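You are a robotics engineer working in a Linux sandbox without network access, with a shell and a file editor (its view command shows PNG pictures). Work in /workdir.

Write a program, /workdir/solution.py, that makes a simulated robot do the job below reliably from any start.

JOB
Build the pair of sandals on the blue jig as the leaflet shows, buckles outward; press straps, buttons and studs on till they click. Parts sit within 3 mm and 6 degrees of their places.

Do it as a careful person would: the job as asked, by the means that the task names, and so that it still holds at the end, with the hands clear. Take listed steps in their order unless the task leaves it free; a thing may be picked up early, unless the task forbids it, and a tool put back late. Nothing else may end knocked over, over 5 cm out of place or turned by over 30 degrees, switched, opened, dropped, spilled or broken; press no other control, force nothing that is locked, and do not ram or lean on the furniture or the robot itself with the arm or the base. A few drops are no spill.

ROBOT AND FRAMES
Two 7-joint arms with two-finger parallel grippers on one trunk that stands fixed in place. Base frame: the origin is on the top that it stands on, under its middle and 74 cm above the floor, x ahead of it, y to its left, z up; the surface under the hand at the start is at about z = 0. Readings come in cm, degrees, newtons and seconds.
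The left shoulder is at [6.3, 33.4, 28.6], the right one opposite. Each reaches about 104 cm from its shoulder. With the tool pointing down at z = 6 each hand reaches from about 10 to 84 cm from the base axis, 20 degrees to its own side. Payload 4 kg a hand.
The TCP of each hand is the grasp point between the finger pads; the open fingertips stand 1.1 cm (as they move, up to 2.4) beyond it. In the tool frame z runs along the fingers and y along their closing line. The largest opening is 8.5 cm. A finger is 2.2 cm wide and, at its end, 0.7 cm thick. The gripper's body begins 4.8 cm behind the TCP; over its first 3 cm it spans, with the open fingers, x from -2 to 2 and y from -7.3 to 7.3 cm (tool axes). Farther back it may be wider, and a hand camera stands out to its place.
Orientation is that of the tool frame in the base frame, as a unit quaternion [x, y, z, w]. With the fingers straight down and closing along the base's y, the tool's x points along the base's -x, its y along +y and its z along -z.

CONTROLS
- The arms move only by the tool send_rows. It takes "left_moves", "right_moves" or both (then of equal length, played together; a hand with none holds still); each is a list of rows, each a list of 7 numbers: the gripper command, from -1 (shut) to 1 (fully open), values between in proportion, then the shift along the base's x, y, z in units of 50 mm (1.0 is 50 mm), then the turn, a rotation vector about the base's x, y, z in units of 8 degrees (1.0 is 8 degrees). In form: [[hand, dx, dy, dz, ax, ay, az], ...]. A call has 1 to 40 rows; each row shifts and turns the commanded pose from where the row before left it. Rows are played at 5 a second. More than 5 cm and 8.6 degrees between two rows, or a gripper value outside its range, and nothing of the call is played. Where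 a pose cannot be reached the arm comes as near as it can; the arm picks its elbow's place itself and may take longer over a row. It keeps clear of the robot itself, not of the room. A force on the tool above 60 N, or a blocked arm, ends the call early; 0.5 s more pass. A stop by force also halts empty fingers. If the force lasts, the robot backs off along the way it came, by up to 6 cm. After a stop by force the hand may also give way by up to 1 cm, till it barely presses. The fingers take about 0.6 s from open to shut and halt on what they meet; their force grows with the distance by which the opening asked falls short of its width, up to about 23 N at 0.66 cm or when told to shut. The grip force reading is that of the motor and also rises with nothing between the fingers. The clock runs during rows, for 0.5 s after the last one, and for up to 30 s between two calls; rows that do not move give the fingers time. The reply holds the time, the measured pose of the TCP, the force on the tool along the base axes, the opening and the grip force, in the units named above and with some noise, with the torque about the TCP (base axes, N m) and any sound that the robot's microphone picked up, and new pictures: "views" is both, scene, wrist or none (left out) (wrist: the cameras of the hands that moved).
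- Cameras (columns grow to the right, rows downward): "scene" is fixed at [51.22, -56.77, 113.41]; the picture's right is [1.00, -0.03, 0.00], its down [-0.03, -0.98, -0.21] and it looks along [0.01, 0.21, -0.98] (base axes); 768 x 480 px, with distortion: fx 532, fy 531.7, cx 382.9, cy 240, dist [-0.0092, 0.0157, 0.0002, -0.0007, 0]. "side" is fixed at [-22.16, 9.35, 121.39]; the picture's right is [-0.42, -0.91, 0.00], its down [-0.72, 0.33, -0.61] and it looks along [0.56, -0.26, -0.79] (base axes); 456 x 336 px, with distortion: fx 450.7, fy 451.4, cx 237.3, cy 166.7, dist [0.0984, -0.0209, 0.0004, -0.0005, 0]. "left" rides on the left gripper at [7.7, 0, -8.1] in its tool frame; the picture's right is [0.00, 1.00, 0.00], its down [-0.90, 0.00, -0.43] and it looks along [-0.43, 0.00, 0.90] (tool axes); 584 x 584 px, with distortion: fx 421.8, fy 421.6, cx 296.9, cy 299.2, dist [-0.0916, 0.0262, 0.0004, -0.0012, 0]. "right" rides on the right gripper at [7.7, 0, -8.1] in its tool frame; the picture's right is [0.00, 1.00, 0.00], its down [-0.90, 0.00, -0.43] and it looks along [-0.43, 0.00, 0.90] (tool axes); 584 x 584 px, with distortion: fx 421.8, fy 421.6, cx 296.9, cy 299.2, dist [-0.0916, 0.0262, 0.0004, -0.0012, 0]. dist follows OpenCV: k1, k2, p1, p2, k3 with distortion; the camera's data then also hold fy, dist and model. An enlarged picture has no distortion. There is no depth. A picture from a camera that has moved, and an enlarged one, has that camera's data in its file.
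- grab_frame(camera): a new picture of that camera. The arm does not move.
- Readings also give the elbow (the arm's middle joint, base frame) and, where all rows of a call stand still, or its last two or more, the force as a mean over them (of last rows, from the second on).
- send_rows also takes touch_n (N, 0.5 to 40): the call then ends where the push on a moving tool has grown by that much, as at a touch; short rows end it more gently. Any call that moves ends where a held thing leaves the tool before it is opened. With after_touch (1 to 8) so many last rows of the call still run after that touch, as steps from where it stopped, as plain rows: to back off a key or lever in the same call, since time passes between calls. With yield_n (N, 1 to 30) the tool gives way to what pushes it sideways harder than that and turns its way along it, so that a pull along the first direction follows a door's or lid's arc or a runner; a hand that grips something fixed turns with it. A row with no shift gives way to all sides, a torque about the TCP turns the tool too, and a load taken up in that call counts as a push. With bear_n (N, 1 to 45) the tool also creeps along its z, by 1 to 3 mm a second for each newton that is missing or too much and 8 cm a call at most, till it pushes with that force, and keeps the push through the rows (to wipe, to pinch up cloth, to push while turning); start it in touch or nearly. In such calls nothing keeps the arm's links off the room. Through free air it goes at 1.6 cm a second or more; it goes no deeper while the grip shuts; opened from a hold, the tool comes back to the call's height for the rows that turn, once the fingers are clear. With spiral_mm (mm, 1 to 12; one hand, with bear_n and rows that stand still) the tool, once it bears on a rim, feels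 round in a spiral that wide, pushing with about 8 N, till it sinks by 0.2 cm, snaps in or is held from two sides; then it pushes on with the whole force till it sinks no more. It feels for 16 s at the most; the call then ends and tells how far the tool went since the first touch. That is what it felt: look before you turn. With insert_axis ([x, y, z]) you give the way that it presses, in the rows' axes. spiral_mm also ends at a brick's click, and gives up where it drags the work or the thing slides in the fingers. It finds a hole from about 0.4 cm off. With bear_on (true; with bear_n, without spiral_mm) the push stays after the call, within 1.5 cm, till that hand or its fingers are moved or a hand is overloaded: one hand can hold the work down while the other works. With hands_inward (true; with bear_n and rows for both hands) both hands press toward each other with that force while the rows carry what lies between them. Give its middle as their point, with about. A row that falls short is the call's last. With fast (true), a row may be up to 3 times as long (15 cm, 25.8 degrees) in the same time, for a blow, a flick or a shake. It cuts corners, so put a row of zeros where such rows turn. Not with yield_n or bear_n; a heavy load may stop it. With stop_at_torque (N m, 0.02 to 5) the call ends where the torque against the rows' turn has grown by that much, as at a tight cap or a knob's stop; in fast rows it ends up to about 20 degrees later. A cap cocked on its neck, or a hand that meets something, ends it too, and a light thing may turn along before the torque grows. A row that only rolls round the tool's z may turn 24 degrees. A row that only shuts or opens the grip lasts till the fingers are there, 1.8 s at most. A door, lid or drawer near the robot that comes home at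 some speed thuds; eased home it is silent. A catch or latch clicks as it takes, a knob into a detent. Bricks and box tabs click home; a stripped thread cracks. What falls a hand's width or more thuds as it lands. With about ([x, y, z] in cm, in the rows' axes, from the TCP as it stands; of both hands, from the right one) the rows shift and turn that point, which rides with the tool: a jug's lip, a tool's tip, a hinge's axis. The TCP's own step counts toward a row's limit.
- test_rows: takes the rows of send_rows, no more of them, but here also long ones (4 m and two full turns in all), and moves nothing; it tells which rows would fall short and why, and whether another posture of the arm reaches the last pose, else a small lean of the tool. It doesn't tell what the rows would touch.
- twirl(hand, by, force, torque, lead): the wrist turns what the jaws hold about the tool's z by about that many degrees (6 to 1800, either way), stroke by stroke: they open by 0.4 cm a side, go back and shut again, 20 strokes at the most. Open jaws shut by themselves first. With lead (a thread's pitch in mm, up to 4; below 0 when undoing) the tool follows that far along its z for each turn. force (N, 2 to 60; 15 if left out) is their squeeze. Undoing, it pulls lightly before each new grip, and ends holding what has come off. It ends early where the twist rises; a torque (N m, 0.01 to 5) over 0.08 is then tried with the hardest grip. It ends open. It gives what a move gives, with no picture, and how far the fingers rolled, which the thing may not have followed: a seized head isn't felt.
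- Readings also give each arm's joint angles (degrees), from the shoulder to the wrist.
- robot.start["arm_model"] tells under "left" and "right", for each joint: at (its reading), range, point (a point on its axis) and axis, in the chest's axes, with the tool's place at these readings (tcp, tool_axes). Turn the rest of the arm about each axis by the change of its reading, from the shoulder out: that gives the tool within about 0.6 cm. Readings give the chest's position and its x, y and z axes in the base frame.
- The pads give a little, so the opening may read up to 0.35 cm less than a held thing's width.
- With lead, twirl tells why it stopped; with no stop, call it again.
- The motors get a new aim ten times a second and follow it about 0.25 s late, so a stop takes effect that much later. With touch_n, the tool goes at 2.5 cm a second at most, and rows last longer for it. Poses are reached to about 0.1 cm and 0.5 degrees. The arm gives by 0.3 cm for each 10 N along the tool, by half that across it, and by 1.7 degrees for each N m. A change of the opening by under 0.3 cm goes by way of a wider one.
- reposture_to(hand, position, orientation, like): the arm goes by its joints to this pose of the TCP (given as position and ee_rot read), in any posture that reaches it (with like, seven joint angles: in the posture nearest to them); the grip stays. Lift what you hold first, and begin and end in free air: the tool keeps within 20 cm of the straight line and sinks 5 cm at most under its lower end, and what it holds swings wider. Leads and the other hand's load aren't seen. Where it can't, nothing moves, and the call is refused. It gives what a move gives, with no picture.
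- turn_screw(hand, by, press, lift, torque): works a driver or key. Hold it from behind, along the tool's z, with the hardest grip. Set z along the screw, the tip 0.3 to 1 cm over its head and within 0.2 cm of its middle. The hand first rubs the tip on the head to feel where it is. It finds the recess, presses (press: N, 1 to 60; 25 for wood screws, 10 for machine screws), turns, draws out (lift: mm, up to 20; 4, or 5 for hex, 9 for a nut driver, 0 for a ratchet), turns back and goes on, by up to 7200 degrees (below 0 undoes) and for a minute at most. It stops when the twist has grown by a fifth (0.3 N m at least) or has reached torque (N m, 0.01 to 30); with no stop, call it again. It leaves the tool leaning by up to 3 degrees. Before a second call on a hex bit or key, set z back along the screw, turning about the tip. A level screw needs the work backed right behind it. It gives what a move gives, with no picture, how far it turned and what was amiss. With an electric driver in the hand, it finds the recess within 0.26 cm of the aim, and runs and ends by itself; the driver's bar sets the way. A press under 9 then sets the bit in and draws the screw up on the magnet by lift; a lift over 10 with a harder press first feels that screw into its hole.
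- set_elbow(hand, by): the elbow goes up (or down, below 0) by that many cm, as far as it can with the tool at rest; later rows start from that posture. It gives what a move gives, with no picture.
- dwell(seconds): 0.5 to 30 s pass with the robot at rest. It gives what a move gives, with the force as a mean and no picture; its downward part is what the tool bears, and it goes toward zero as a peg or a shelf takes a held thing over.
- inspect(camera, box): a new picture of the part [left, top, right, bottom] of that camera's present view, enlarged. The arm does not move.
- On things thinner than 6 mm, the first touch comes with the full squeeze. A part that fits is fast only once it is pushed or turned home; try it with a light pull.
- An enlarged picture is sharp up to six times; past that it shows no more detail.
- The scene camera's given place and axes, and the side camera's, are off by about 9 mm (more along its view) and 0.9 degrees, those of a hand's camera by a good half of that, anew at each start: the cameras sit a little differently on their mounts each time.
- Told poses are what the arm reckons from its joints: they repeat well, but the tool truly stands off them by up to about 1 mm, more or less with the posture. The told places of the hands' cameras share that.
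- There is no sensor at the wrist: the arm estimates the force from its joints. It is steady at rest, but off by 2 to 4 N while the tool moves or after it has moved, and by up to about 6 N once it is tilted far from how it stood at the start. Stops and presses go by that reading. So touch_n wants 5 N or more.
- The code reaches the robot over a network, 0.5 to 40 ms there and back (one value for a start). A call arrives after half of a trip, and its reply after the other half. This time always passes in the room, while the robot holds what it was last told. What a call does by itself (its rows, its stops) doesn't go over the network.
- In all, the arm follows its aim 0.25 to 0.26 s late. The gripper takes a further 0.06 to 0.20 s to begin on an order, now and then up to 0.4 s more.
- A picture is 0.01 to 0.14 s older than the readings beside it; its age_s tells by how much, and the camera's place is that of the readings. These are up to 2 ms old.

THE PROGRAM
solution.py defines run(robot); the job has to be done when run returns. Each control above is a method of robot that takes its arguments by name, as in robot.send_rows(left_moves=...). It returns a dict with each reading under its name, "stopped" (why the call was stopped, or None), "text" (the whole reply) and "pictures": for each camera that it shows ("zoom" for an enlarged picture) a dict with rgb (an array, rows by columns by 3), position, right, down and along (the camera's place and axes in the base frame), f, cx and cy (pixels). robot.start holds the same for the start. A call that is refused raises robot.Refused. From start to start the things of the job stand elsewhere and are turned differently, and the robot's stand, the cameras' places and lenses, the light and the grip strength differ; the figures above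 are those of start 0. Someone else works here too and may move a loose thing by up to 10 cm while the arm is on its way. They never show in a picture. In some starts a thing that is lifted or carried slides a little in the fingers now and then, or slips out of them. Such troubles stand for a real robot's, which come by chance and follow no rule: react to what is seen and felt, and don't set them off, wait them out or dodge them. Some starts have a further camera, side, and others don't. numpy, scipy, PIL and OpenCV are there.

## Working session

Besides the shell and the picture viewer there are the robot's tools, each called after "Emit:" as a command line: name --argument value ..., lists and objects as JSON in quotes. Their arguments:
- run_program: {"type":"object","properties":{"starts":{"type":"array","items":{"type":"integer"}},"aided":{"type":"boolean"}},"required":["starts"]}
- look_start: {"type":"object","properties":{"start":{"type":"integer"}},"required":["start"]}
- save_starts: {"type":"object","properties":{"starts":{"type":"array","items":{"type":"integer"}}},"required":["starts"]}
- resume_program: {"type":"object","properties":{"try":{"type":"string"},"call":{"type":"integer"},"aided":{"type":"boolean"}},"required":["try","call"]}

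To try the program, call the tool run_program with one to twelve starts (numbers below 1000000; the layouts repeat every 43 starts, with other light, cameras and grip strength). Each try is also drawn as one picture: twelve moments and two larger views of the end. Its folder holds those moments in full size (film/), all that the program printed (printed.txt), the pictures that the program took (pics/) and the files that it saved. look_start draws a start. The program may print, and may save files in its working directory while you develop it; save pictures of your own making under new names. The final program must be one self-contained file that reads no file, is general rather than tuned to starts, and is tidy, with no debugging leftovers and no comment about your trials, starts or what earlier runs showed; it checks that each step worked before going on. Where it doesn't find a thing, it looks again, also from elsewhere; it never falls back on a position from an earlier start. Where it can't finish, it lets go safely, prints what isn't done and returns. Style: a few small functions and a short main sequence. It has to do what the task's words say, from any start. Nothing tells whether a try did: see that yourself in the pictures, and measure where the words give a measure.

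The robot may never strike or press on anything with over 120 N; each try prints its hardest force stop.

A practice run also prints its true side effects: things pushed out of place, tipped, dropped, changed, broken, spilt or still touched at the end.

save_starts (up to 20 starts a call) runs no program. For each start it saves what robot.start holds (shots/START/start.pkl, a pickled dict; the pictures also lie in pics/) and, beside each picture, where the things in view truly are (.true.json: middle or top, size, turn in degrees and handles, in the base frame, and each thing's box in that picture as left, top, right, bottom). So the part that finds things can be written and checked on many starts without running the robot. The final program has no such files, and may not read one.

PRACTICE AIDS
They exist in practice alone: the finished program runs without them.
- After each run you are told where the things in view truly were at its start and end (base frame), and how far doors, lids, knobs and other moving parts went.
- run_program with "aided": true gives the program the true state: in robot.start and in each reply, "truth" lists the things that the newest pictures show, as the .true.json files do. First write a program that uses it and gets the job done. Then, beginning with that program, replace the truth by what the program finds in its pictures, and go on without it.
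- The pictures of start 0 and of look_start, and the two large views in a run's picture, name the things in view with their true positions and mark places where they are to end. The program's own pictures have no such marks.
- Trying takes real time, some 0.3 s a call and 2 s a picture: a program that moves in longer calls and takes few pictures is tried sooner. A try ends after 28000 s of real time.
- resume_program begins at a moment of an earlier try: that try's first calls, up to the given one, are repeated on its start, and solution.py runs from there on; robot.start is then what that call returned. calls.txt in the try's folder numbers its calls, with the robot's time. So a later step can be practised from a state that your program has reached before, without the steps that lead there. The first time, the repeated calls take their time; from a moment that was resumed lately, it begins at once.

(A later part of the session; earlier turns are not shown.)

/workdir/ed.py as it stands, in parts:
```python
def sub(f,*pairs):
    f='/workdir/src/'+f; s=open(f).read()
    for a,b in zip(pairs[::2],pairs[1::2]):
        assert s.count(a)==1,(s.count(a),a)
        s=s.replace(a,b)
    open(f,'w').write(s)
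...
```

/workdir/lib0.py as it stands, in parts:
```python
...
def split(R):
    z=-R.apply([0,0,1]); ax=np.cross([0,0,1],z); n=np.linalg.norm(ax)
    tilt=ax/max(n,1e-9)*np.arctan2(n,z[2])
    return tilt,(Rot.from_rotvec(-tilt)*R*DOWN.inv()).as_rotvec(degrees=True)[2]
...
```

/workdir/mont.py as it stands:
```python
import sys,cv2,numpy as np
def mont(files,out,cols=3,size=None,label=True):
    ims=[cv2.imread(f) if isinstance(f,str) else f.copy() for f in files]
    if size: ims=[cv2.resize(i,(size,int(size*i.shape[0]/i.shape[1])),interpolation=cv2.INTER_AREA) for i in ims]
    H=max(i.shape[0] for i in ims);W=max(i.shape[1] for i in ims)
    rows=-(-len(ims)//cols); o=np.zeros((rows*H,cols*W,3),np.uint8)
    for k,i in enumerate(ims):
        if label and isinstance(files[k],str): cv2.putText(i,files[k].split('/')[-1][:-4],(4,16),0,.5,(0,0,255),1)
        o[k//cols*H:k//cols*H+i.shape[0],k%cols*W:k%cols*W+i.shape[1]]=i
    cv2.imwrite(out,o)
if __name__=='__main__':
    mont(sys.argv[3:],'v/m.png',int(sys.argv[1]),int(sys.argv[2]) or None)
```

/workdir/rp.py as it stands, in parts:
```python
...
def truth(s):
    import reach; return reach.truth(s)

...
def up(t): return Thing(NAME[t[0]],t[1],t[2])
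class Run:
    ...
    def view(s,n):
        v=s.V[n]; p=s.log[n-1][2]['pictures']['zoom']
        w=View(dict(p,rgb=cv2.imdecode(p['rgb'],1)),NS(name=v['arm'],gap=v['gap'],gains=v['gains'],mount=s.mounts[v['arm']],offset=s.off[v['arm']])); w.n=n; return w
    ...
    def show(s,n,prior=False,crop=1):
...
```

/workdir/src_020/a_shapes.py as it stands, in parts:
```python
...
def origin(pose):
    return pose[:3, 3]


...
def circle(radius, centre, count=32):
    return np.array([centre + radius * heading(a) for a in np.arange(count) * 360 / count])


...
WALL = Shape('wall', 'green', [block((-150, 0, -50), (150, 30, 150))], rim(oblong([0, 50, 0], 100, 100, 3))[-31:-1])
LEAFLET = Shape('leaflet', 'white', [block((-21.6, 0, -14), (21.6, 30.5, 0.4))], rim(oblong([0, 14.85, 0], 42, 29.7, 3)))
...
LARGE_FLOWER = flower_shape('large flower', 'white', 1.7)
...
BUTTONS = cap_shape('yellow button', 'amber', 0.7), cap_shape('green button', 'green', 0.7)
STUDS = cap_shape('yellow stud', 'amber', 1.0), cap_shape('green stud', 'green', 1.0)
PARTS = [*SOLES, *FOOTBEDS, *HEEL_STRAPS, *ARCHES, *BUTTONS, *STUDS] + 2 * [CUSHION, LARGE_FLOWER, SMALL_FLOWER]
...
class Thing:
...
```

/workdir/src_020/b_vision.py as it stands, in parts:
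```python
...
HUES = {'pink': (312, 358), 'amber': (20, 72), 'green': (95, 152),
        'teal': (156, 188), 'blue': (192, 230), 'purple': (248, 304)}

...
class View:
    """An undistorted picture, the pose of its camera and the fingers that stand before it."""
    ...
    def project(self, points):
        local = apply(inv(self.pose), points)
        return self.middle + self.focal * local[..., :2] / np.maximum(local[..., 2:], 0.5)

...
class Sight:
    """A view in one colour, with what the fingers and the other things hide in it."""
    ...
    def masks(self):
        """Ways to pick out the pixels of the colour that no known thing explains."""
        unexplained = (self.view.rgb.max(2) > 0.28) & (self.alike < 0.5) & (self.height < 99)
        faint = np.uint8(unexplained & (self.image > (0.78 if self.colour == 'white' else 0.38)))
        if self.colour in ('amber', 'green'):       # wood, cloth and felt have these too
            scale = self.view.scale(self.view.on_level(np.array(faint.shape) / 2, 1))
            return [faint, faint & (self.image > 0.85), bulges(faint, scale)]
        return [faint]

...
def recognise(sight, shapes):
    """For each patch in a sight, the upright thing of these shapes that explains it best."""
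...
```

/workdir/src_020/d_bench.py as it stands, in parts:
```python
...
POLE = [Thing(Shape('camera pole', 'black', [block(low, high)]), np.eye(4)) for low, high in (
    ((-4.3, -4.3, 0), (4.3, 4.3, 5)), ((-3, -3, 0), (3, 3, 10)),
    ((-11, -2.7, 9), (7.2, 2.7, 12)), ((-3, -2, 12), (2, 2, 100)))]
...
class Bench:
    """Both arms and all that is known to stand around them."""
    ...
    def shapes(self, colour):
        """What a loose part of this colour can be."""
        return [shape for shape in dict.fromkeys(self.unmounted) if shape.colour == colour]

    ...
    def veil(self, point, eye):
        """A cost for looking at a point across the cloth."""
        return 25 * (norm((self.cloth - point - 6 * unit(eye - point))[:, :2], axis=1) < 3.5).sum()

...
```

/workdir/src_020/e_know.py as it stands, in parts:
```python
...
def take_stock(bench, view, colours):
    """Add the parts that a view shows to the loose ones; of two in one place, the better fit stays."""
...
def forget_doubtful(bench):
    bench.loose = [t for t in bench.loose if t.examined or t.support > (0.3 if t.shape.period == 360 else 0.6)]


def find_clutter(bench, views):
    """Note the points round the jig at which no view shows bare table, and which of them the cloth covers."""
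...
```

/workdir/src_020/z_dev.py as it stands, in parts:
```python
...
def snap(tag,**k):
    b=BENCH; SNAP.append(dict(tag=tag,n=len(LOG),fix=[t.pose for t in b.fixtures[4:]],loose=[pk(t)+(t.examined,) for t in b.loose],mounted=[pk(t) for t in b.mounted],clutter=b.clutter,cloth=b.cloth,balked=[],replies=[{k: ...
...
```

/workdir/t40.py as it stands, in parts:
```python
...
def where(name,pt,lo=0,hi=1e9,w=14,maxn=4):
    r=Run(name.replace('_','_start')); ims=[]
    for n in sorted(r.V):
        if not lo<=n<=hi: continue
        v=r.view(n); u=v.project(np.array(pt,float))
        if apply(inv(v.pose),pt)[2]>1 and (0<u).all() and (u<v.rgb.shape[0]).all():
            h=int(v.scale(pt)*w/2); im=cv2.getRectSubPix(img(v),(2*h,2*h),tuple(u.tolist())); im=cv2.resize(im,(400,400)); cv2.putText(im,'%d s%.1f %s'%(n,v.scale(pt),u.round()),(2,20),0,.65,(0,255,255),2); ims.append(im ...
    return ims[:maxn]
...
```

```bash
cd /workdir && cat > t76.py <<'E'
"""re-run take_stock on recorded surveys; list parts that are missed"""
from rp import *
from reach import truth
import sys,time
def cases():
    seen=set()
    for d in sorted(glob.glob('runs/0[12][05678]_*'))[::-1]:
        s=int(d[14:])
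        if s in seen or not os.path.exists(d+'/snap.pkl'): continue
        seen.add(s); yield d,s
def load(d):
    c=d+'/survey.pkl'
    if not os.path.exists(c):
        r=Run(d[5:]); SN=pickle.load(open(d+'/snap.pkl','rb'))
        if not SN: return None
        s=SN[0]; ns=sorted({f['n'] for f in r.fits if f['who']=='recognise' and f['a'][0]!='jig'})[:6]
        pickle.dump((r.start,s,[(r.log[n-1][2]['pictures']['zoom'],dict(name=r.V[n]['arm'],gap=r.V[n]['gap'],gains=r.V[n]['gains'],mount=r.mounts[r.V[n]['arm']],offset=r.off[r.V[n]['arm']])) for n in ns]),open(c,'wb'))
    start,s,V=pickle.load(open(c,'rb'))
    class R: Refused=KeyError
    R.start=start; b=Bench(R); b.fixtures+=[Thing(sh,p) for sh,p in zip((WALL,WALL,LEAFLET),s['fix'])]; b.jig=up(s['mounted'][0]); b.mounted=[b.jig]
    return b,[View(dict(p,rgb=cv2.imdecode(p['rgb'],1)),NS(**a)) for p,a in V]
if __name__=='__main__':
  for d,s in cases():
    if s%2!=int(sys.argv[1]) and len(sys.argv)==2 or len(sys.argv)>2 and str(s) not in sys.argv[2:]: continue
    x=load(d)
    if not x: continue
    b,views=x; t0=time.process_time()
    for v in views: take_stock(b,v,sorted({shape.colour for shape in PARTS}))
    n0=len(b.loose); forget_doubtful(b); out=[]
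    for t in truth(s):
        c=np.array(t['centre']); m=[x for x in b.loose if norm((x.centre-c)[:2])<1.5]
        if not m: out.append('MISS '+t['name'])
        elif m[0].shape.name.split()[-1]!=t['name'].split()[-1]: out.append('(%s as %s)'%(t['name'].split()[-1],m[0].shape.name.split()[-1]))
    cnt=lambda sh:sum(t.shape is sh for t in b.loose)
    print(d[5:],n0,len(b.loose),'LF',cnt(LARGE_FLOWER),'g',cnt(BUTTONS[1]),cnt(STUDS[1]),'%ds'%(time.process_time()-t0),'; '.join(out),flush=True)
E
(python3 t76.py 0 > o1.txt 2>&1 &) ; python3 t76.py 1 > o2.txt 2>&1; sleep 20; cat o1.txt o2.txt
```

```text
020_start28 65 21 LF 2 g 1 1 10s (stud as cushion); MISS right toe strap
020_start24 67 24 LF 2 g 1 1 13s 
020_start22 68 21 LF 2 g 1 1 14s 
020_start2 61 21 LF 2 g 1 2 14s MISS flower button
020_start18 83 19 LF 2 g 1 1 12s MISS small flower; (stud as cushion)
018_start8 59 22 LF 2 g 1 1 12s (stud as cushion)
018_start4 70 23 LF 2 g 1 1 11s 
018_start26 77 25 LF 2 g 1 2 15s MISS heel cushion; (stud as cushion)
018_start14 64 22 LF 2 g 1 1 9s (stud as cushion)
018_start12 69 22 LF 2 g 1 1 12s (stud as cushion)
018_start10 67 23 LF 2 g 1 1 12s (stud as cushion)
016_start6 60 22 LF 2 g 1 2 14s (stud as cushion)
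016_start20 73 25 LF 2 g 1 2 13s (stud as cushion)
016_start16 64 26 LF 2 g 1 2 10s 
020_start7 70 21 LF 2 g 1 1 12s (stud as cushion)
020_start29 65 26 LF 2 g 1 2 13s (stud as cushion)
020_start25 59 25 LF 2 g 1 1 13s (stud as cushion)
020_start23 64 25 LF 2 g 2 1 9s (stud as cushion)
020_start19 67 24 LF 2 g 1 2 13s (stud as cushion)
020_start17 64 22 LF 2 g 1 1 11s (stud as cushion)
020_start11 62 25 LF 2 g 1 2 14s (stud as cushion)
018_start5 60 22 LF 2 g 1 1 9s (stud as cushion)
018_start21 63 23 LF 2 g 1 2 12s (stud as cushion)
018_start13 58 22 LF 2 g 1 1 9s 
018_start1 53 23 LF 2 g 1 1 8s 
016_start9 62 25 LF 2 g 1 2 9s (stud as cushion)
016_start27 65 24 LF 2 g 1 1 11s (stud as cushion)
016_start15 64 24 LF 2 g 1 1 12s (stud as cushion)
015_start3 59 23 LF 2 g 1 1 12s 
```

```bash
cd /workdir && cat ed.py && python3 - <<'E'
from ed import *
sub('src/b_vision.py',"'purple': (248, 304)}","'purple': (248, 316)}",
"""        unexplained = (self.view.rgb.max(2) > 0.28) & (self.alike < 0.5) & (self.height < 99)
        faint = np.uint8(unexplained & (self.image > (0.78 if self.colour == 'white' else 0.38)))
""","""        light = self.view.rgb.max(2)
        enough = 0.78 if self.colour == 'white' else np.where(light > 0.82, 0.2, 0.38)      # glare bleaches colours
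        faint = np.uint8((light > 0.28) & (self.alike < 0.5) & (self.height < 99) & (self.image > enough))
""")
E
sh build.sh; (python3 t76.py 0 > o1.txt 2>&1 &) ; python3 t76.py 1 > o2.txt 2>&1; sleep 10; cat o1.txt o2.txt | sed 's/(stud as cushion)/sc/'
```

```text
def sub(f,*pairs):
    f='/workdir/src/'+f; s=open(f).read()
    for a,b in zip(pairs[::2],pairs[1::2]):
        assert s.count(a)==1,(s.count(a),a)
        s=s.replace(a,b)
    open(f,'w').write(s)
def between(f,a,b,new):
    f='/workdir/src/'+f; s=open(f).read(); i=s.index(a); j=s.index(b,i+1) if b else len(s)
    open(f,'w').write(s[:i]+new+s[j:])
020_start28 65 21 LF 2 g 1 1 12s sc; MISS right toe strap
020_start24 67 24 LF 2 g 1 1 10s 
020_start22 68 21 LF 2 g 1 1 10s 
020_start2 61 21 LF 2 g 1 2 12s MISS flower button
020_start18 83 19 LF 2 g 1 1 12s MISS small flower; sc
018_start8 59 22 LF 2 g 1 1 12s sc
018_start4 70 23 LF 2 g 1 1 12s 
018_start26 77 25 LF 2 g 1 2 14s MISS heel cushion; sc
018_start14 64 22 LF 2 g 1 1 11s sc
018_start12 69 22 LF 2 g 1 1 14s sc
018_start10 67 23 LF 2 g 1 1 13s sc
016_start6 60 22 LF 2 g 1 2 14s sc
016_start20 73 25 LF 2 g 1 2 12s sc
016_start16 64 26 LF 2 g 1 2 12s 
020_start7 70 21 LF 2 g 1 1 12s sc
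020_start29 65 26 LF 2 g 1 2 11s sc
020_start25 59 25 LF 2 g 1 1 10s sc
020_start23 64 25 LF 2 g 2 1 9s sc
020_start19 67 24 LF 2 g 1 2 12s sc
020_start17 64 22 LF 2 g 1 1 11s sc
020_start11 62 25 LF 2 g 1 2 13s sc
018_start5 60 22 LF 2 g 1 1 10s sc
018_start21 63 23 LF 2 g 1 2 11s sc
018_start13 58 22 LF 2 g 1 1 10s 
018_start1 53 23 LF 2 g 1 1 11s 
016_start9 62 25 LF 2 g 1 2 10s sc
016_start27 65 24 LF 2 g 1 1 11s sc
016_start15 64 24 LF 2 g 1 1 11s sc
015_start3 59 23 LF 2 g 1 1 11s Traceback (most recent call last):
  File "<stdin>", line 2, in <module>
  File "/workdir/ed.py", line 2, in sub
    f='/workdir/src/'+f; s=open(f).read()
                           ~~~~^^^
FileNotFoundError: [Errno 2] No such file or directory: '/workdir/src/src/b_vision.py'
```

```bash
cd /workdir && python3 - <<'E'
from ed import *
sub('b_vision.py',"'purple': (248, 304)}","'purple': (248, 316)}",
"""        unexplained = (self.view.rgb.max(2) > 0.28) & (self.alike < 0.5) & (self.height < 99)
        faint = np.uint8(unexplained & (self.image > (0.78 if self.colour == 'white' else 0.38)))
""","""        light = self.view.rgb.max(2)
        enough = 0.78 if self.colour == 'white' else np.where(light > 0.82, 0.2, 0.38)      # glare bleaches colours
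        faint = np.uint8((light > 0.28) & (self.alike < 0.5) & (self.height < 99) & (self.image > enough))
""")
E
sh build.sh; (python3 t76.py 0 > o1.txt 2>&1 &) ; python3 t76.py 1 > o2.txt 2>&1; sleep 10; cat o1.txt o2.txt | sed 's/(stud as cushion)/sc/' | cut -c10- | paste - - 
```

```text
28 65 21 LF 2 g 1 1 12s sc; MISS right toe strap	24 70 24 LF 2 g 1 1 12s 
22 68 21 LF 2 g 1 1 13s 	2 61 21 LF 2 g 1 2 12s MISS flower button
18 88 21 LF 2 g 1 1 13s sc	8 58 22 LF 2 g 1 1 11s sc
4 69 23 LF 2 g 1 1 11s 	26 77 25 LF 2 g 1 2 14s MISS heel cushion; sc
14 64 22 LF 2 g 1 1 11s sc	12 70 22 LF 2 g 1 1 14s sc
10 69 23 LF 2 g 1 1 14s sc	6 59 22 LF 2 g 1 2 15s sc
20 72 24 LF 2 g 1 2 14s sc	16 63 26 LF 2 g 1 2 12s 
7 66 21 LF 2 g 1 1 13s sc	29 65 26 LF 2 g 1 2 11s sc
25 58 25 LF 2 g 1 1 12s sc	23 64 25 LF 2 g 2 1 9s sc
19 67 24 LF 2 g 1 2 12s sc	17 62 22 LF 2 g 1 1 12s sc
11 65 25 LF 2 g 1 2 12s sc	5 60 22 LF 2 g 1 1 8s sc
21 63 23 LF 2 g 1 2 12s sc	13 58 22 LF 2 g 1 1 10s 
1 53 23 LF 2 g 1 1 11s 	9 62 25 LF 2 g 1 2 10s sc
27 65 24 LF 2 g 1 1 12s sc	15 63 24 LF 2 g 1 1 12s sc
3 60 23 LF 2 g 1 1 13s 	
```

```bash
cd /workdir && cat > t77.py <<'E'
from t76 import *
s=int(sys.argv[1]); key=sys.argv[2]; col=sys.argv[3]
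d=[d for d,k in cases() if k==s][0]; b,views=load(d); ims=[]
for t in truth(s):
    if key not in t['name']: continue
    c=np.array(t['centre']); print(t['name'],c)
    for v in views:
        u=v.project(c)
        if ((u>0)&(u<v.rgb.shape[0])).all():
            si=Sight(v,col,POLE[:3]+b.mounted); f=[x for x in recognise(si,b.shapes(col)) if norm((x.centre-c)[:2])<2.5]
            print('  ',u,[(x.shape.name,round(x.support,2)) for x in f])
            M=np.array([[4,0,150-4*u[0]],[0,4,150-4*u[1]]]); ims+= [cv2.warpAffine(img(v),M,(300,300)),cv2.warpAffine(np.uint8(np.dstack([si.image*255,si.image*255,si.masks()[0]*255])),M,(300,300))]
mont(ims,'v/m.png',6,200)
E
python3 t77.py 26 cushion amber
```

```text
heel cushion [32.3 44.6  0.6]
   [221.03 434.95] [('yellow stud', np.float64(0.23))]
   [483.78 287.57] [('heel cushion', np.float64(0.4))]
heel cushion [ 55.1 -41.4   0.6]
   [217.34 235.33] [('heel cushion', np.float64(0.93)), ('heel cushion', np.float64(0.93)), ('heel cushion', np.float64(0.91))]
   [ 35.51 544.84] []
```

View /workdir/v/m.png

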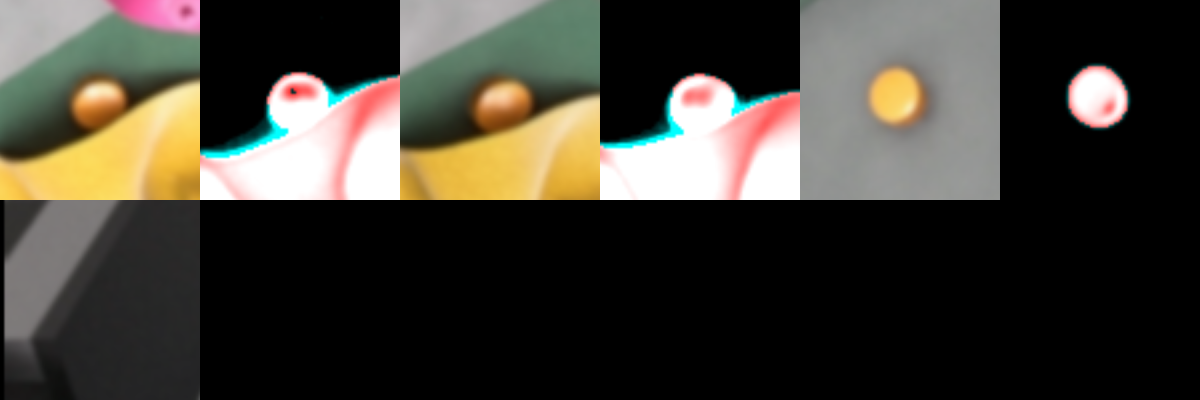

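```bash
cd /workdir && cat lg.sh sh2.py; grep -n 'see #\|PLAN\|Setback\|pick_up\|Not done' runs/020_start2/log.txt | grep -n -i 'yellow\|Not done' | cut -c1-190 | tail -50
```

```text
# sh lg.sh run 'pattern' before after max [all]
if [ -n "$6" ]; then F='XXXX'; else F='^   #'; fi
grep -vE "$F" runs/$(echo $1 | sed 's/_/_start/')/log.txt | sed -E 's/ +/ /g; s/\[ /[/g; s/ \]/]/g; s/\[-?0\. -?0\. (-?[0-9.]+)\]/y\1/g' | grep -B${3:-0} -A${4:-0} -m${5:-99} -E "$2" | cut -c1-150
from rp import *
import sys
ims=[];R={}
for a in sys.argv[1:]:
    if '_' in a: r=R.setdefault(a,None) or Run(a.replace('_','_start')); continue
    ims.append(r.show(int(a),True))
mont(ims,'v/m.png',min(len(ims),4),400)
69:648:  see #594 #592 yellow stud (1.00) -> yellow stud [56.93 -0.91  0.  ] [-0.   0.   6.3] 1.00 cpu 0.1
70:657:  see #610 #608 yellow stud (0.21) -> yellow button [33.74 -5.06 -0.48] [46.5 -0.8 -3.5] 0.27 cpu 2.2
71:660:  see #614 #612 yellow button (0.32) -> yellow button [20.42  6.23 -0.  ] [-0.  0. -8.] 1.00 cpu 0.2
72:661:PLAN yellow button [20.42  6.23 -0.  ] [-0.  0. -8.] 1.0 right tilt 0 cost 313 11 home cpu 4.5
73:664:  fit #617 pick_up yellow button [ 0.03 -0.03  0.  ] [-0.   0.  -1.1] 0.47
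74:668:Setback: the yellow button is no longer where it was.
75:671:  see #624 #622 yellow button (1.00) -> yellow button [20.44  6.21  0.  ] [-0.   0.   6.6] 0.63 cpu 4.2
76:673:  see #624 #622 yellow button (0.63) -> yellow button [20.44  6.21  0.  ] [-0.   0.   6.6] 0.63 cpu 4.3
77:676:  see #624 #622 yellow button (0.63) -> yellow button [20.44  6.21  0.  ] [-0.   0.   6.6] 0.63 cpu 4.7
78:695:  see #656 #653 yellow button (0.24) -> yellow button [33.07 10.98  0.29] [3.1 6.  4.2] 0.12 cpu 0.1
79:700:  see #662 #659 yellow button (0.00) -> yellow button [20.42  6.22  0.  ] [-0.   0.  -2.9] 0.63 cpu 5.0
80:703:  see #662 #659 yellow button (0.63) -> yellow button [20.42  6.22  0.  ] [-0.   0.  -2.9] 0.63 cpu 6.2
81:706:  see #662 #659 yellow button (0.63) -> yellow button [20.42  6.22  0.  ] [-0.   0.  -2.9] 0.63 cpu 6.2
82:723:  see #689 #692 yellow button (0.71) -> yellow button [ 71.13 -51.75   0.03] [ 34.7  14.4 141.3] 0.29 cpu 2.6
83:728:  see #698 #695 yellow stud (0.19) -> yellow button [33.9  -5.9   0.45] [107.   -7.1 145.1] 0.24 cpu 2.7
84:734:  see #702 #705 yellow stud (0.44) -> yellow stud [ 84.2  -44.29  -0.11] [ -0.8 -13.7   7.5] 0.19 cpu 0.1
85:739:  see #708 #711 yellow button (0.23) -> yellow button [34.33 -5.78 -0.02] [  61.9   38.6 -163.8] 0.29 cpu 2.5
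86:744:  see #714 #717 yellow button (0.23) -> yellow button [ 4.46  4.98 -0.  ] [0. 0. 0.] 0.00 cpu 0.1
87:749:  see #723 #720 yellow button (0.21) -> yellow button [28.63 -8.56  0.28] [  9.  -14.   -3.6] 0.19 cpu 0.1
88:750:Not done (dev): ['yellow button'] the yellow button is nowhere to be seen
89:755:  see #729 #726 yellow stud (1.00) -> yellow stud [56.96 -0.93 -0.  ] [-0.   0.   3.8] 1.00 cpu 0.2
90:756:PLAN yellow stud [56.96 -0.93 -0.  ] [-0.   0.   3.8] 1.0 left tilt 10 cost 164 57 home cpu 2.2
91:760:  fit #733 pick_up yellow stud [0.07 0.07 0.  ] [ 0.   0.  -2.9] 1.00
92:771:Setback: the yellow stud slipped out of the fingers.
93:776:  see #745 #748 yellow stud (1.00) -> yellow stud [55.1  -0.14  0.  ] [ 0.  -0.  10.9] 1.00 cpu 0.2
94:784:PLAN yellow stud [55.01 -0.2   1.21] [-180.     0.    17.6] 1.0 left tilt 30 cost 1829 667 RELAY [ 39.15 -49.88   1.  ] [86.1 75.  26.3] cpu 4.4
95:788:  fit #757 pick_up yellow stud [-0.02 -0.02  0.01] [-0.  -0.   2.5] 1.00
96:814:  see #781 #784 yellow stud (1.00) -> yellow stud [ 40.62 -52.44   0.  ] [-0.   0.  -7.7] 0.93 cpu 0.2
97:822:PLAN yellow stud [ 40.51 -52.2    1.21] [-180.    -0.   -25.1] 1.0 right tilt 30 cost 1829 672 RELAY [46.14 -0.37  1.  ] [88.8 30.  29.4] cpu 2.8
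98:825:  fit #792 pick_up yellow stud [-0.06  0.02  0.01] [-0.  -0.   1.5] 1.00
99:852:  see #818 #820 yellow stud (1.00) -> yellow stud [47.55 -2.73  0.28] [ -0.   -0.  -16.3] 1.00 cpu 8.1
100:857:PLAN yellow stud [47.56 -2.73  1.21] [-180.    -0.   -20.9] 1.0 right tilt 30 cost 1829 676 RELAY [ 59.56 -49.85   1.  ] [ 86.1 -75.  -26.3] cpu 4.3
101:860:  fit #825 pick_up yellow stud [-0.01  0.02  0.01] [-0.   0.  -3.8] 1.00
102:887:  see #851 #853 yellow stud (1.00) -> yellow stud [ 58.41 -52.31   0.29] [ -0.    0.  -16.1] 1.00 cpu 7.2
103:892:PLAN yellow stud [ 58.39 -52.29   1.21] [180.   -0.  -10.7] 1.0 right tilt 30 cost 1827 670 RELAY [46.14 -0.37  1.  ] [88.8 30.  29.4] cpu 4.0
104:895:  fit #858 pick_up yellow stud [-0.02  0.02  0.01] [-0.  -0.   0.3] 1.00
105:922:  see #886 #884 yellow stud (1.00) -> yellow stud [45.86 -0.58  0.98] [90.5 34.  29.8] 1.00 cpu 7.8
106:923:PLAN yellow stud [45.86 -0.58  0.98] [90.5 34.  29.8] 1.0 right tilt 37 cost 194 437 RELAY [53.51  0.53  0.  ] [0. 0. 0.] cpu 3.3
107:926:  fit #889 pick_up yellow stud [-0.04 -0.03  0.  ] [-0.3  0.4 -0. ] 1.00
108:947:  see #909 #911 yellow stud (1.00) -> yellow stud [53.4   0.02  0.  ] [-0.   0.   8.5] 1.00 cpu 0.2
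109:951:PLAN yellow stud [53.4   0.02  0.  ] [-0.   0.   8.5] 1.0 right tilt 0 cost 5 6 home cpu 0.5
110:954:  fit #916 pick_up yellow stud [-0.   -0.03  0.  ] [-0.  -0.   1.7] 1.00
```

```bash
cd /workdir && cat > t78.py <<'E'
from t76 import *
r=Run('020_start2'); ims=[r.show(n,True) for n in (612,614,617,622,624,659)]
b,views=load('runs/020_start2'); find_clutter(b,views)
for v in views:
    u=v.project(np.array([20.4,6.2,.6]))
    if ((u>0)&(u<584)).all():
        im=img(v)
        for p in v.project(b.cloth): cv2.circle(im,tuple(p.astype(int).tolist()),1,(255,0,0),-1)
        cv2.circle(im,tuple(u.astype(int).tolist()),9,(0,0,255),1); ims.append(im)
print(len(b.cloth))
for n in (612,614,617,622,624,659,662): e=origin(r.view(n).pose); print(n,e,b.veil(np.array([20.4,6.2,.6]),e))
mont(ims[:8],'v/m.png',4,400)
E
python3 t78.py
```

```text
141
612 [34.18 -1.54 23.55] 0
614 [ 20.24 -14.98  18.66] 0
617 [25.    0.73 12.58] 0
622 [34.33 -1.76 23.59] 0
624 [ 20.43 -15.23  18.55] 0
659 [34.16 -1.55 23.63] 0
662 [ 20.24 -14.93  18.65] 0
```

View /workdir/v/m.png

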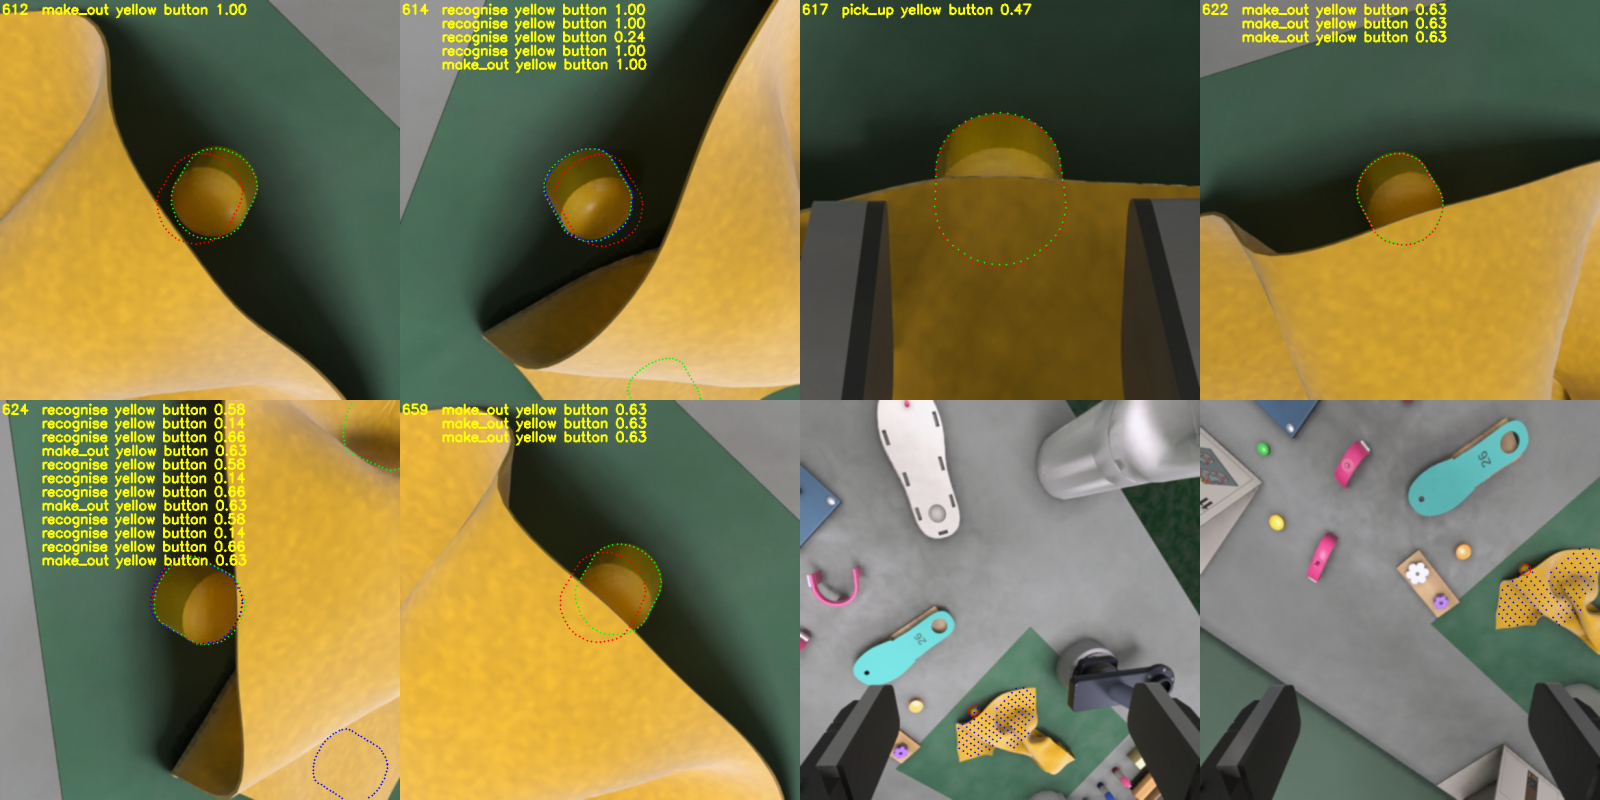

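```bash
cd /workdir && for r in 016_2 017_2 018_2; do echo == $r; sh lg.sh $r 'PLAN yellow button' 2 9 2; done; echo; sh lg.sh 018_26 'PLAN heel cushion' 1 7 2;  sh lg.sh 020_2 'PLAN yellow button' 0 8 1 all
```

```text
== 016_2
== 017_2
 see #497 #499 yellow button (0.31) -> yellow button [20.46 6.25 -0.] y-3. 1.00 cpu 0.2
TOP #501 yellow button 0 0
PLAN yellow button [20.46 6.25 1.21] [-180. 0. -3.] 1.0 left tilt 40 cost 1767 720 RELAY [42.23 -49.76 0.69] [81. 0. 0.] cpu 2.1
 fit #505 pick_up yellow button [0.02 0.46 0.] y-8. 0.83
Setback: the fingers missed the yellow button
 see #515 #518 yellow button (1.00) -> yellow button [21.05 7.12 -0.] y-12.6 0.41 cpu 2.1
 see #524 #527 yellow stud (0.23) -> yellow button [26.05 -8.05 0.] y0.6 0.00 cpu 1.8
 see #530 #533 yellow stud (0.29) -> yellow stud [38.85 6.05 -0.02] [7.5 -4.3 -0.5] 0.31 cpu 0.1
 see #538 #543 yellow button (0.42) -> yellow button [12.43 14.91 0.] y-0. 0.00 cpu 0.2
 see #546 #549 yellow stud (0.54) -> yellow stud [27.14 -12.47 0.25] [75.8 5.6 -149.2] 0.67 cpu 1.9
 see #570 #572 yellow button (0.63) -> yellow button [93.36 -45.39 -0.] y5.6 0.32 cpu 1.9
 see #577 #582 yellow button (0.58) -> yellow button [8.27 12.82 -0.02] [19.2 -1.9 1.5] 0.28 cpu 0.1
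== 018_2
 see #711 #713 yellow button (0.18) -> heel cushion [33.75 13.11 0.34] [87.7 25.4 -50.2] 0.33 cpu 3.1
 see #715 #717 yellow button (0.00) -> yellow button [20.43 6.21 -0.] y3. 1.00 cpu 0.2
PLAN yellow button [20.43 6.21 -0.] y3. 1.0 right tilt 0 cost 292 11 home cpu 2.9
 fit #720 pick_up yellow button [0.04 -0.01 0.] y-1.1 0.40
Setback: the yellow button is no longer where it was.
 see #725 #727 yellow button (1.00) -> yellow button [20.45 6.22 0.] y-1.3 0.63 cpu 4.8
 see #731 #733 heel cushion (0.38) -> heel cushion [33.96 13.23 0.19] [79.8 -3.3 -49.5] 0.46 cpu 2.5
 see #747 #749 yellow button (0.34) -> heel cushion [33.01 12.39 0.73] [97.7 -1.7 129.] 0.36 cpu 3.0
 see #751 #753 yellow button (0.34) -> yellow stud [31.39 11.24 -0.] y-8.6 0.30 cpu 2.0
 see #755 #757 yellow button (0.34) -> yellow button [33.45 -5.63 0.22] [110.8 14.9 133.9] 0.26 cpu 2.4
 see #759 #761 yellow button (0.00) -> yellow button [20.42 6.23 0.] y3.1 0.63 cpu 5.4
 see #775 #777 yellow stud (0.17) -> yellow button [34.13 -5.91 -0.39] [47.6 18.6 -155.] 0.27 cpu 2.0

 see #170 #172 heel cushion (0.91) -> heel cushion [55.15 -41.45 0.] y2.5 1.00 cpu 0.2
PLAN heel cushion [55.15 -41.45 0.] y2.5 1.0 right tilt 0 cost 61 12 home cpu 0.7
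 fit #176 pick_up heel cushion [-0.08 -0. -0.] y1.5 1.00
 load #179 [-0.03 -0.01 -0.] y-0.1 0.95
 load #187 y0. y-0. 1.03
 load #189 y-0. y-0. 1.05
 fit #189 aim_at right sole [-0.12 0.02 0.08] y0.7 0.50
 INS heel cushion OK #189 [0.02 0.01] -0.07/-0
 HOME #197 heel cushion [0.03 -0.1 -0.08] [-1. -2.2 0.6] dz -0.04 sup 1.00
--
 see #329 #331 yellow button (0.20) -> heel cushion [32.42 44.67 0.] y-4.3 0.99 cpu 0.2
PLAN heel cushion [32.42 44.67 0.] y-4.3 0.99 left tilt 0 cost 272 15 home cpu 2.0
 fit #334 pick_up heel cushion [-0. 0.03 0.] y-2.6 0.86
 load #337 [-0.07 -0.02 0.] y0.1 0.64
 load #347 y0. y0. 0.92
 load #349 y0. y-0. 1.05
 fit #349 aim_at left sole [-0. 0.06 0.04] y-0. 0.80
 INS heel cushion OK #349 [-0. 0.01] -0.03/2
 HOME #357 heel cushion [-0.05 0.07 -0.02] [6.7 1.7 2.9] dz 0.11 sup 1.00
PLAN yellow button [20.42 6.23 -0.] y-8. 1.0 right tilt 0 cost 313 11 home cpu 4.5
 #615 t1053 repo r p[20.42 6.23 13.21] F[-3. 1. 1.] gap 8.53 [70 27 0 107 0 46 -122] 
 #616 t1058 send r p[20.46 6.23 4.53] F[-2. -0. 0.] gap 2.28 
 fit #617 pick_up yellow button [0.03 -0.03 0.] y-1.1 0.47
 #618 t1059 send r p[20.46 6.23 4.53] F[-2. 0. 0.] gap 3.16 
 #619 t1060 send r p[20.44 6.21 13.29] F[-2. 0. -1.] gap 3.16 
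 #620 t1062 send r p[20.44 6.2 13.27] F[-2. 1. -1.] gap 8.53 
Setback: the yellow button is no longer where it was.
 #621 t1064 repo r p[27.58 4.39 17.88] F[-0. 1. -0.] gap 8.53 [47 32 -1 91 -18 70 -97] 
```

```bash
cd /workdir && grep -H 'see #' runs/01[678]_*/log.txt runs/02*/log.txt | grep -E -- '-> (heel cushion|yellow|green|large|small)' | awk '{s=$(NF-2); if (s>=0.45 && s<=0.9) print}' | sed -E 's/ +/ /g; s/\[ /[/g; s/ \]/]/g; s/runs\///; s/\/log.txt: see//; s/_start/_/; s/ cpu.*//; s/#[0-9]+ [a-z ]+\(/(/' | grep -E '\[-?0\. -?0\. [-0-9.]+\] 0' | awk '{k=$1 $5 $6 $NF; if (!(k in S)) print; S[k]=1}' | cut -c1-110
```

```text
016_15 #747 (0.98) -> large flower [34.83 -26.79 0.11] [-0. 0. 117.4] 0.76
016_2 #453 (0.80) -> large flower [72.61 -24.25 0.] [0. -0. 22.3] 0.77
016_2 #469 (0.95) -> large flower [67.63 -20.11 0.] [0. 0. 27.7] 0.88
016_23 #548 (1.00) -> large flower [45.16 -5.06 1.7] [0. -0. 37.9] 0.90
016_23 #604 (0.00) -> large flower [32.31 -12.44 0.] [0. -0. -2.1] 0.84
016_24 #635 (0.00) -> large flower [36.69 23.24 -0.] [-0. -0. -0.3] 0.84
016_24 #703 (0.95) -> yellow button [41.21 5.43 -0.] [-0. 0. -2.3] 0.50
016_26 #660 (1.00) -> large flower [50.26 25.03 1.7] [0. -0. 9.9] 0.90
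016_27 #532 (1.00) -> large flower [46.37 -41.94 1.7] [0. -0. 19.9] 0.90
016_27 #556 (1.00) -> large flower [47.67 -0.85 1.7] [0. -0. 36.2] 0.89
016_28 #388 (1.00) -> large flower [41.81 23.06 1.7] [-0. 0. 29.8] 0.90
016_28 #437 (0.92) -> small flower [43.83 30.02 0.95] [-0. 0. -4.] 0.90
016_6 #908 (0.00) -> yellow button [15.13 7.66 0.] [-0. -0. -1.4] 0.90
016_9 #655 (1.00) -> large flower [39.75 -13. 1.7] [-0. 0. 19.1] 0.90
016_9 #672 (0.91) -> large flower [33.19 -10.83 0.] [-0. -0. 33.2] 0.49
016_9 #678 (0.97) -> large flower [33.37 -10.84 0.2] [-0. 0. 92.1] 0.77
016_9 #690 (0.77) -> large flower [34.35 -10.9 0.11] [-0. 0. 93.1] 0.81
017_1 #246 (0.92) -> small flower [35.07 11.98 1.7] [-0. -0. 14.6] 0.90
017_12 #298 (1.00) -> small flower [45.87 -52.53 0.] [-0. -0. 49.5] 0.86
017_2 #316 (0.95) -> small flower [33.16 10.88 1.7] [0. 0. 9.2] 0.87
017_2 #433 (1.00) -> small flower [36.89 -43.75 0.] [-0. -0. 40.6] 0.88
017_2 #656 (0.43) -> yellow button [26.44 -12.07 0.06] [-0. 0. 12.6] 0.45
017_21 #215 (0.84) -> large flower [41.86 -3.52 0.] [-0. -0. 51.9] 0.84
017_21 #272 (1.00) -> large flower [39.15 -12.3 0.] [0. -0. 12.6] 0.88
017_26 #161 (0.91) -> large flower [50.16 25.14 1.7] [-0. -0. 10.1] 0.89
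017_26 #243 (1.00) -> small flower [52.34 6.68 0.] [0. 0. 53.4] 0.90
017_26 #663 (0.38) -> yellow button [38.89 27.16 -0.] [0. -0. 3.5] 0.55
017_26 #683 (1.00) -> yellow stud [57.41 37.6 0.32] [0. 0. -34.2] 0.79
017_26 #716 (0.29) -> heel cushion [32.42 44.66 0.] [-0. 0. 5.4] 0.66
017_28 #164 (1.00) -> large flower [41.86 22.99 1.7] [-0. 0. 30.1] 0.90
017_28 #213 (1.00) -> large flower [37.07 -26.34 -0.] [0. -0. 0.9] 0.87
017_28 #219 (0.98) -> small flower [41.85 29. 1.7] [-0. -0. 30.4] 0.87
017_28 #262 (1.00) -> small flower [-6.01 23.95 0.] [-0. -0. 49.9] 0.90
017_5 #211 (1.00) -> large flower [46.19 -44.18 0.] [-0. -0. 25.7] 0.85
017_5 #217 (1.00) -> small flower [28.9 17.2 1.7] [-0. -0. 6.5] 0.90
017_5 #259 (1.00) -> small flower [40.79 -61.38 0.] [-0. 0. -18.2] 0.89
018_1 #780 (1.00) -> large flower [66.33 -43.31 0.01] [-0. -0. -105.3] 0.89
018_1 #806 (0.96) -> small flower [95.15 -41.22 1.53] [-0. 0. 53.1] 0.85
018_10 #498 (1.00) -> large flower [24.08 6.3 1.7] [-0. 0. 32.7] 0.80
018_10 #583 (0.96) -> small flower [18.72 9. 1.7] [0. -0. 32.8] 0.86
018_12 #562 (0.96) -> small flower [20.67 13.34 1.7] [-0. -0. 50.3] 0.81
018_13 #633 (1.00) -> large flower [46.79 4.36 1.7] [-0. -0. 34.5] 0.90
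018_13 #673 (1.00) -> large flower [71.61 -36.49 0.] [-0. 0. 44.3] 0.89
018_13 #757 (0.98) -> small flower [41.36 6.87 1.7] [-0. -0. 34.4] 0.87
018_14 #483 (0.97) -> large flower [37.42 34.42 1.7] [-0. -0. 10.9] 0.89
018_14 #500 (1.00) -> large flower [34.03 31.21 -0.] [-0. -0. 36.1] 0.85
018_2 #523 (1.00) -> large flower [66.17 -43.31 0.] [0. -0. 31.2] 0.80
018_2 #666 (0.25) -> yellow button [20.43 6.23 0.] [-0. 0. 2.3] 0.51
018_2 #725 (1.00) -> yellow button [20.45 6.22 0.] [-0. 0. -1.3] 0.63
018_21 #715 (0.96) -> large flower [40.57 -5.46 -0.] [-0. -0. 30.6] 0.84
018_21 #727 (0.94) -> large flower [40.6 -5.47 -0.] [-0. 0. 30.5] 0.80
018_21 #794 (1.00) -> large flower [27.21 -14.37 -0.] [0. -0. 3.3] 0.89
018_26 #252 (0.33) -> heel cushion [32.44 44.62 -0.] [-0. 0. 6.3] 0.57
018_26 #769 (0.85) -> small flower [52.25 30.66 1.79] [-0. 0. 10.2] 0.88
018_5 #449 (1.00) -> large flower [27.2 12.17 0.1] [0. -0. -4.6] 0.68
018_5 #515 (0.91) -> large flower [27.28 12.05 0.] [-0. 0. 55.6] 0.80
018_5 #531 (0.93) -> large flower [27.35 11.99 0.06] [-0. -0. 55.1] 0.84
018_5 #654 (0.96) -> small flower [29.01 17.33 1.7] [0. -0. 7.1] 0.86
018_8 #585 (1.00) -> large flower [30.16 11.26 1.7] [0. 0. 12.2] 0.88
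018_8 #633 (1.00) -> large flower [60.66 -9.28 0.] [-0. -0. -0.3] 0.79
018_8 #659 (0.92) -> small flower [26.16 15.69 1.7] [-0. -0. 12.1] 0.84
020_11 #104 (0.99) -> large flower [41.77 32.52 1.7] [-0. 0. 32.8] 0.87
020_11 #410 (0.91) -> small flower [41.56 38.51 1.7] [-0. -0. 33.2] 0.83
020_17 #427 (1.00) -> large flower [43.71 4.24 1.7] [0. -0. 11.4] 0.89
020_17 #475 (0.90) -> large flower [76.12 -20.63 -0.] [-0. 0. 48.4] 0.88
020_17 #529 (0.92) -> small flower [39.74 8.71 1.7] [0. -0. 12.] 0.79
020_18 #519 (1.00) -> large flower [43.64 -23.03 0.] [0. -0. -1.3] 0.79
020_19 #437 (1.00) -> large flower [33.07 3.18 1.7] [0. -0. 22.3] 0.90
020_19 #747 (1.00) -> yellow stud [43.21 -14.6 3.3] [0. -0. -119.5] 0.87
020_19 #775 (1.00) -> green stud [75.9 -32.17 0.] [0. 0. -0.] 0.50
020_19 #810 (0.87) -> yellow stud [43.19 -14.58 3.22] [0. -0. -122.3] 0.82
020_19 #810 (0.82) -> yellow stud [43.19 -14.58 3.22] [0. -0. -123.6] 0.80
020_2 #158 (1.00) -> heel cushion [53.56 -36.88 2.64] [0. -0. -107.5] 0.89
020_2 #466 (0.84) -> large flower [36.93 6.2 1.7] [0. 0. 8.9] 0.86
020_2 #543 (0.88) -> small flower [33.12 10.91 1.7] [-0. -0. 9.1] 0.86
020_2 #624 (1.00) -> yellow button [20.44 6.21 0.] [-0. 0. 6.6] 0.63
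020_22 #466 (1.00) -> large flower [48.23 20.14 1.7] [-0. -0. 29.9] 0.89
020_22 #483 (1.00) -> large flower [47.56 15.24 0.] [0. 0. 3.] 0.82
020_22 #515 (1.00) -> large flower [40.47 9.76 0.] [-0. 0. 17.] 0.88
020_22 #596 (0.94) -> small flower [48.39 26.41 1.7] [-0. -0. 28.9] 0.83
020_23 #646 (1.00) -> large flower [45.15 -5.06 1.7] [0. -0. 37.9] 0.88
020_24 #562 (0.95) -> large flower [39.73 0.97 -0.] [0. -0. -4.8] 0.90
020_24 #584 (1.00) -> large flower [40.29 0.65 -0.01] [-0. -0. -7.8] 0.76
020_24 #584 (0.76) -> large flower [40.26 0.64 0.] [0. -0. -7.8] 0.87
020_24 #612 (0.91) -> small flower [34.1 10.4 1.7] [-0. -0. -0.] 0.88
020_25 #802 (0.96) -> small flower [43.57 5.26 1.7] [-0. -0. 13.] 0.88
020_29 #495 (0.95) -> small flower [47.64 5.82 1.7] [-0. -0. 23.7] 0.89
020_7 #743 (0.96) -> small flower [28.52 18.9 1.7] [-0. -0. 9.6] 0.87
```

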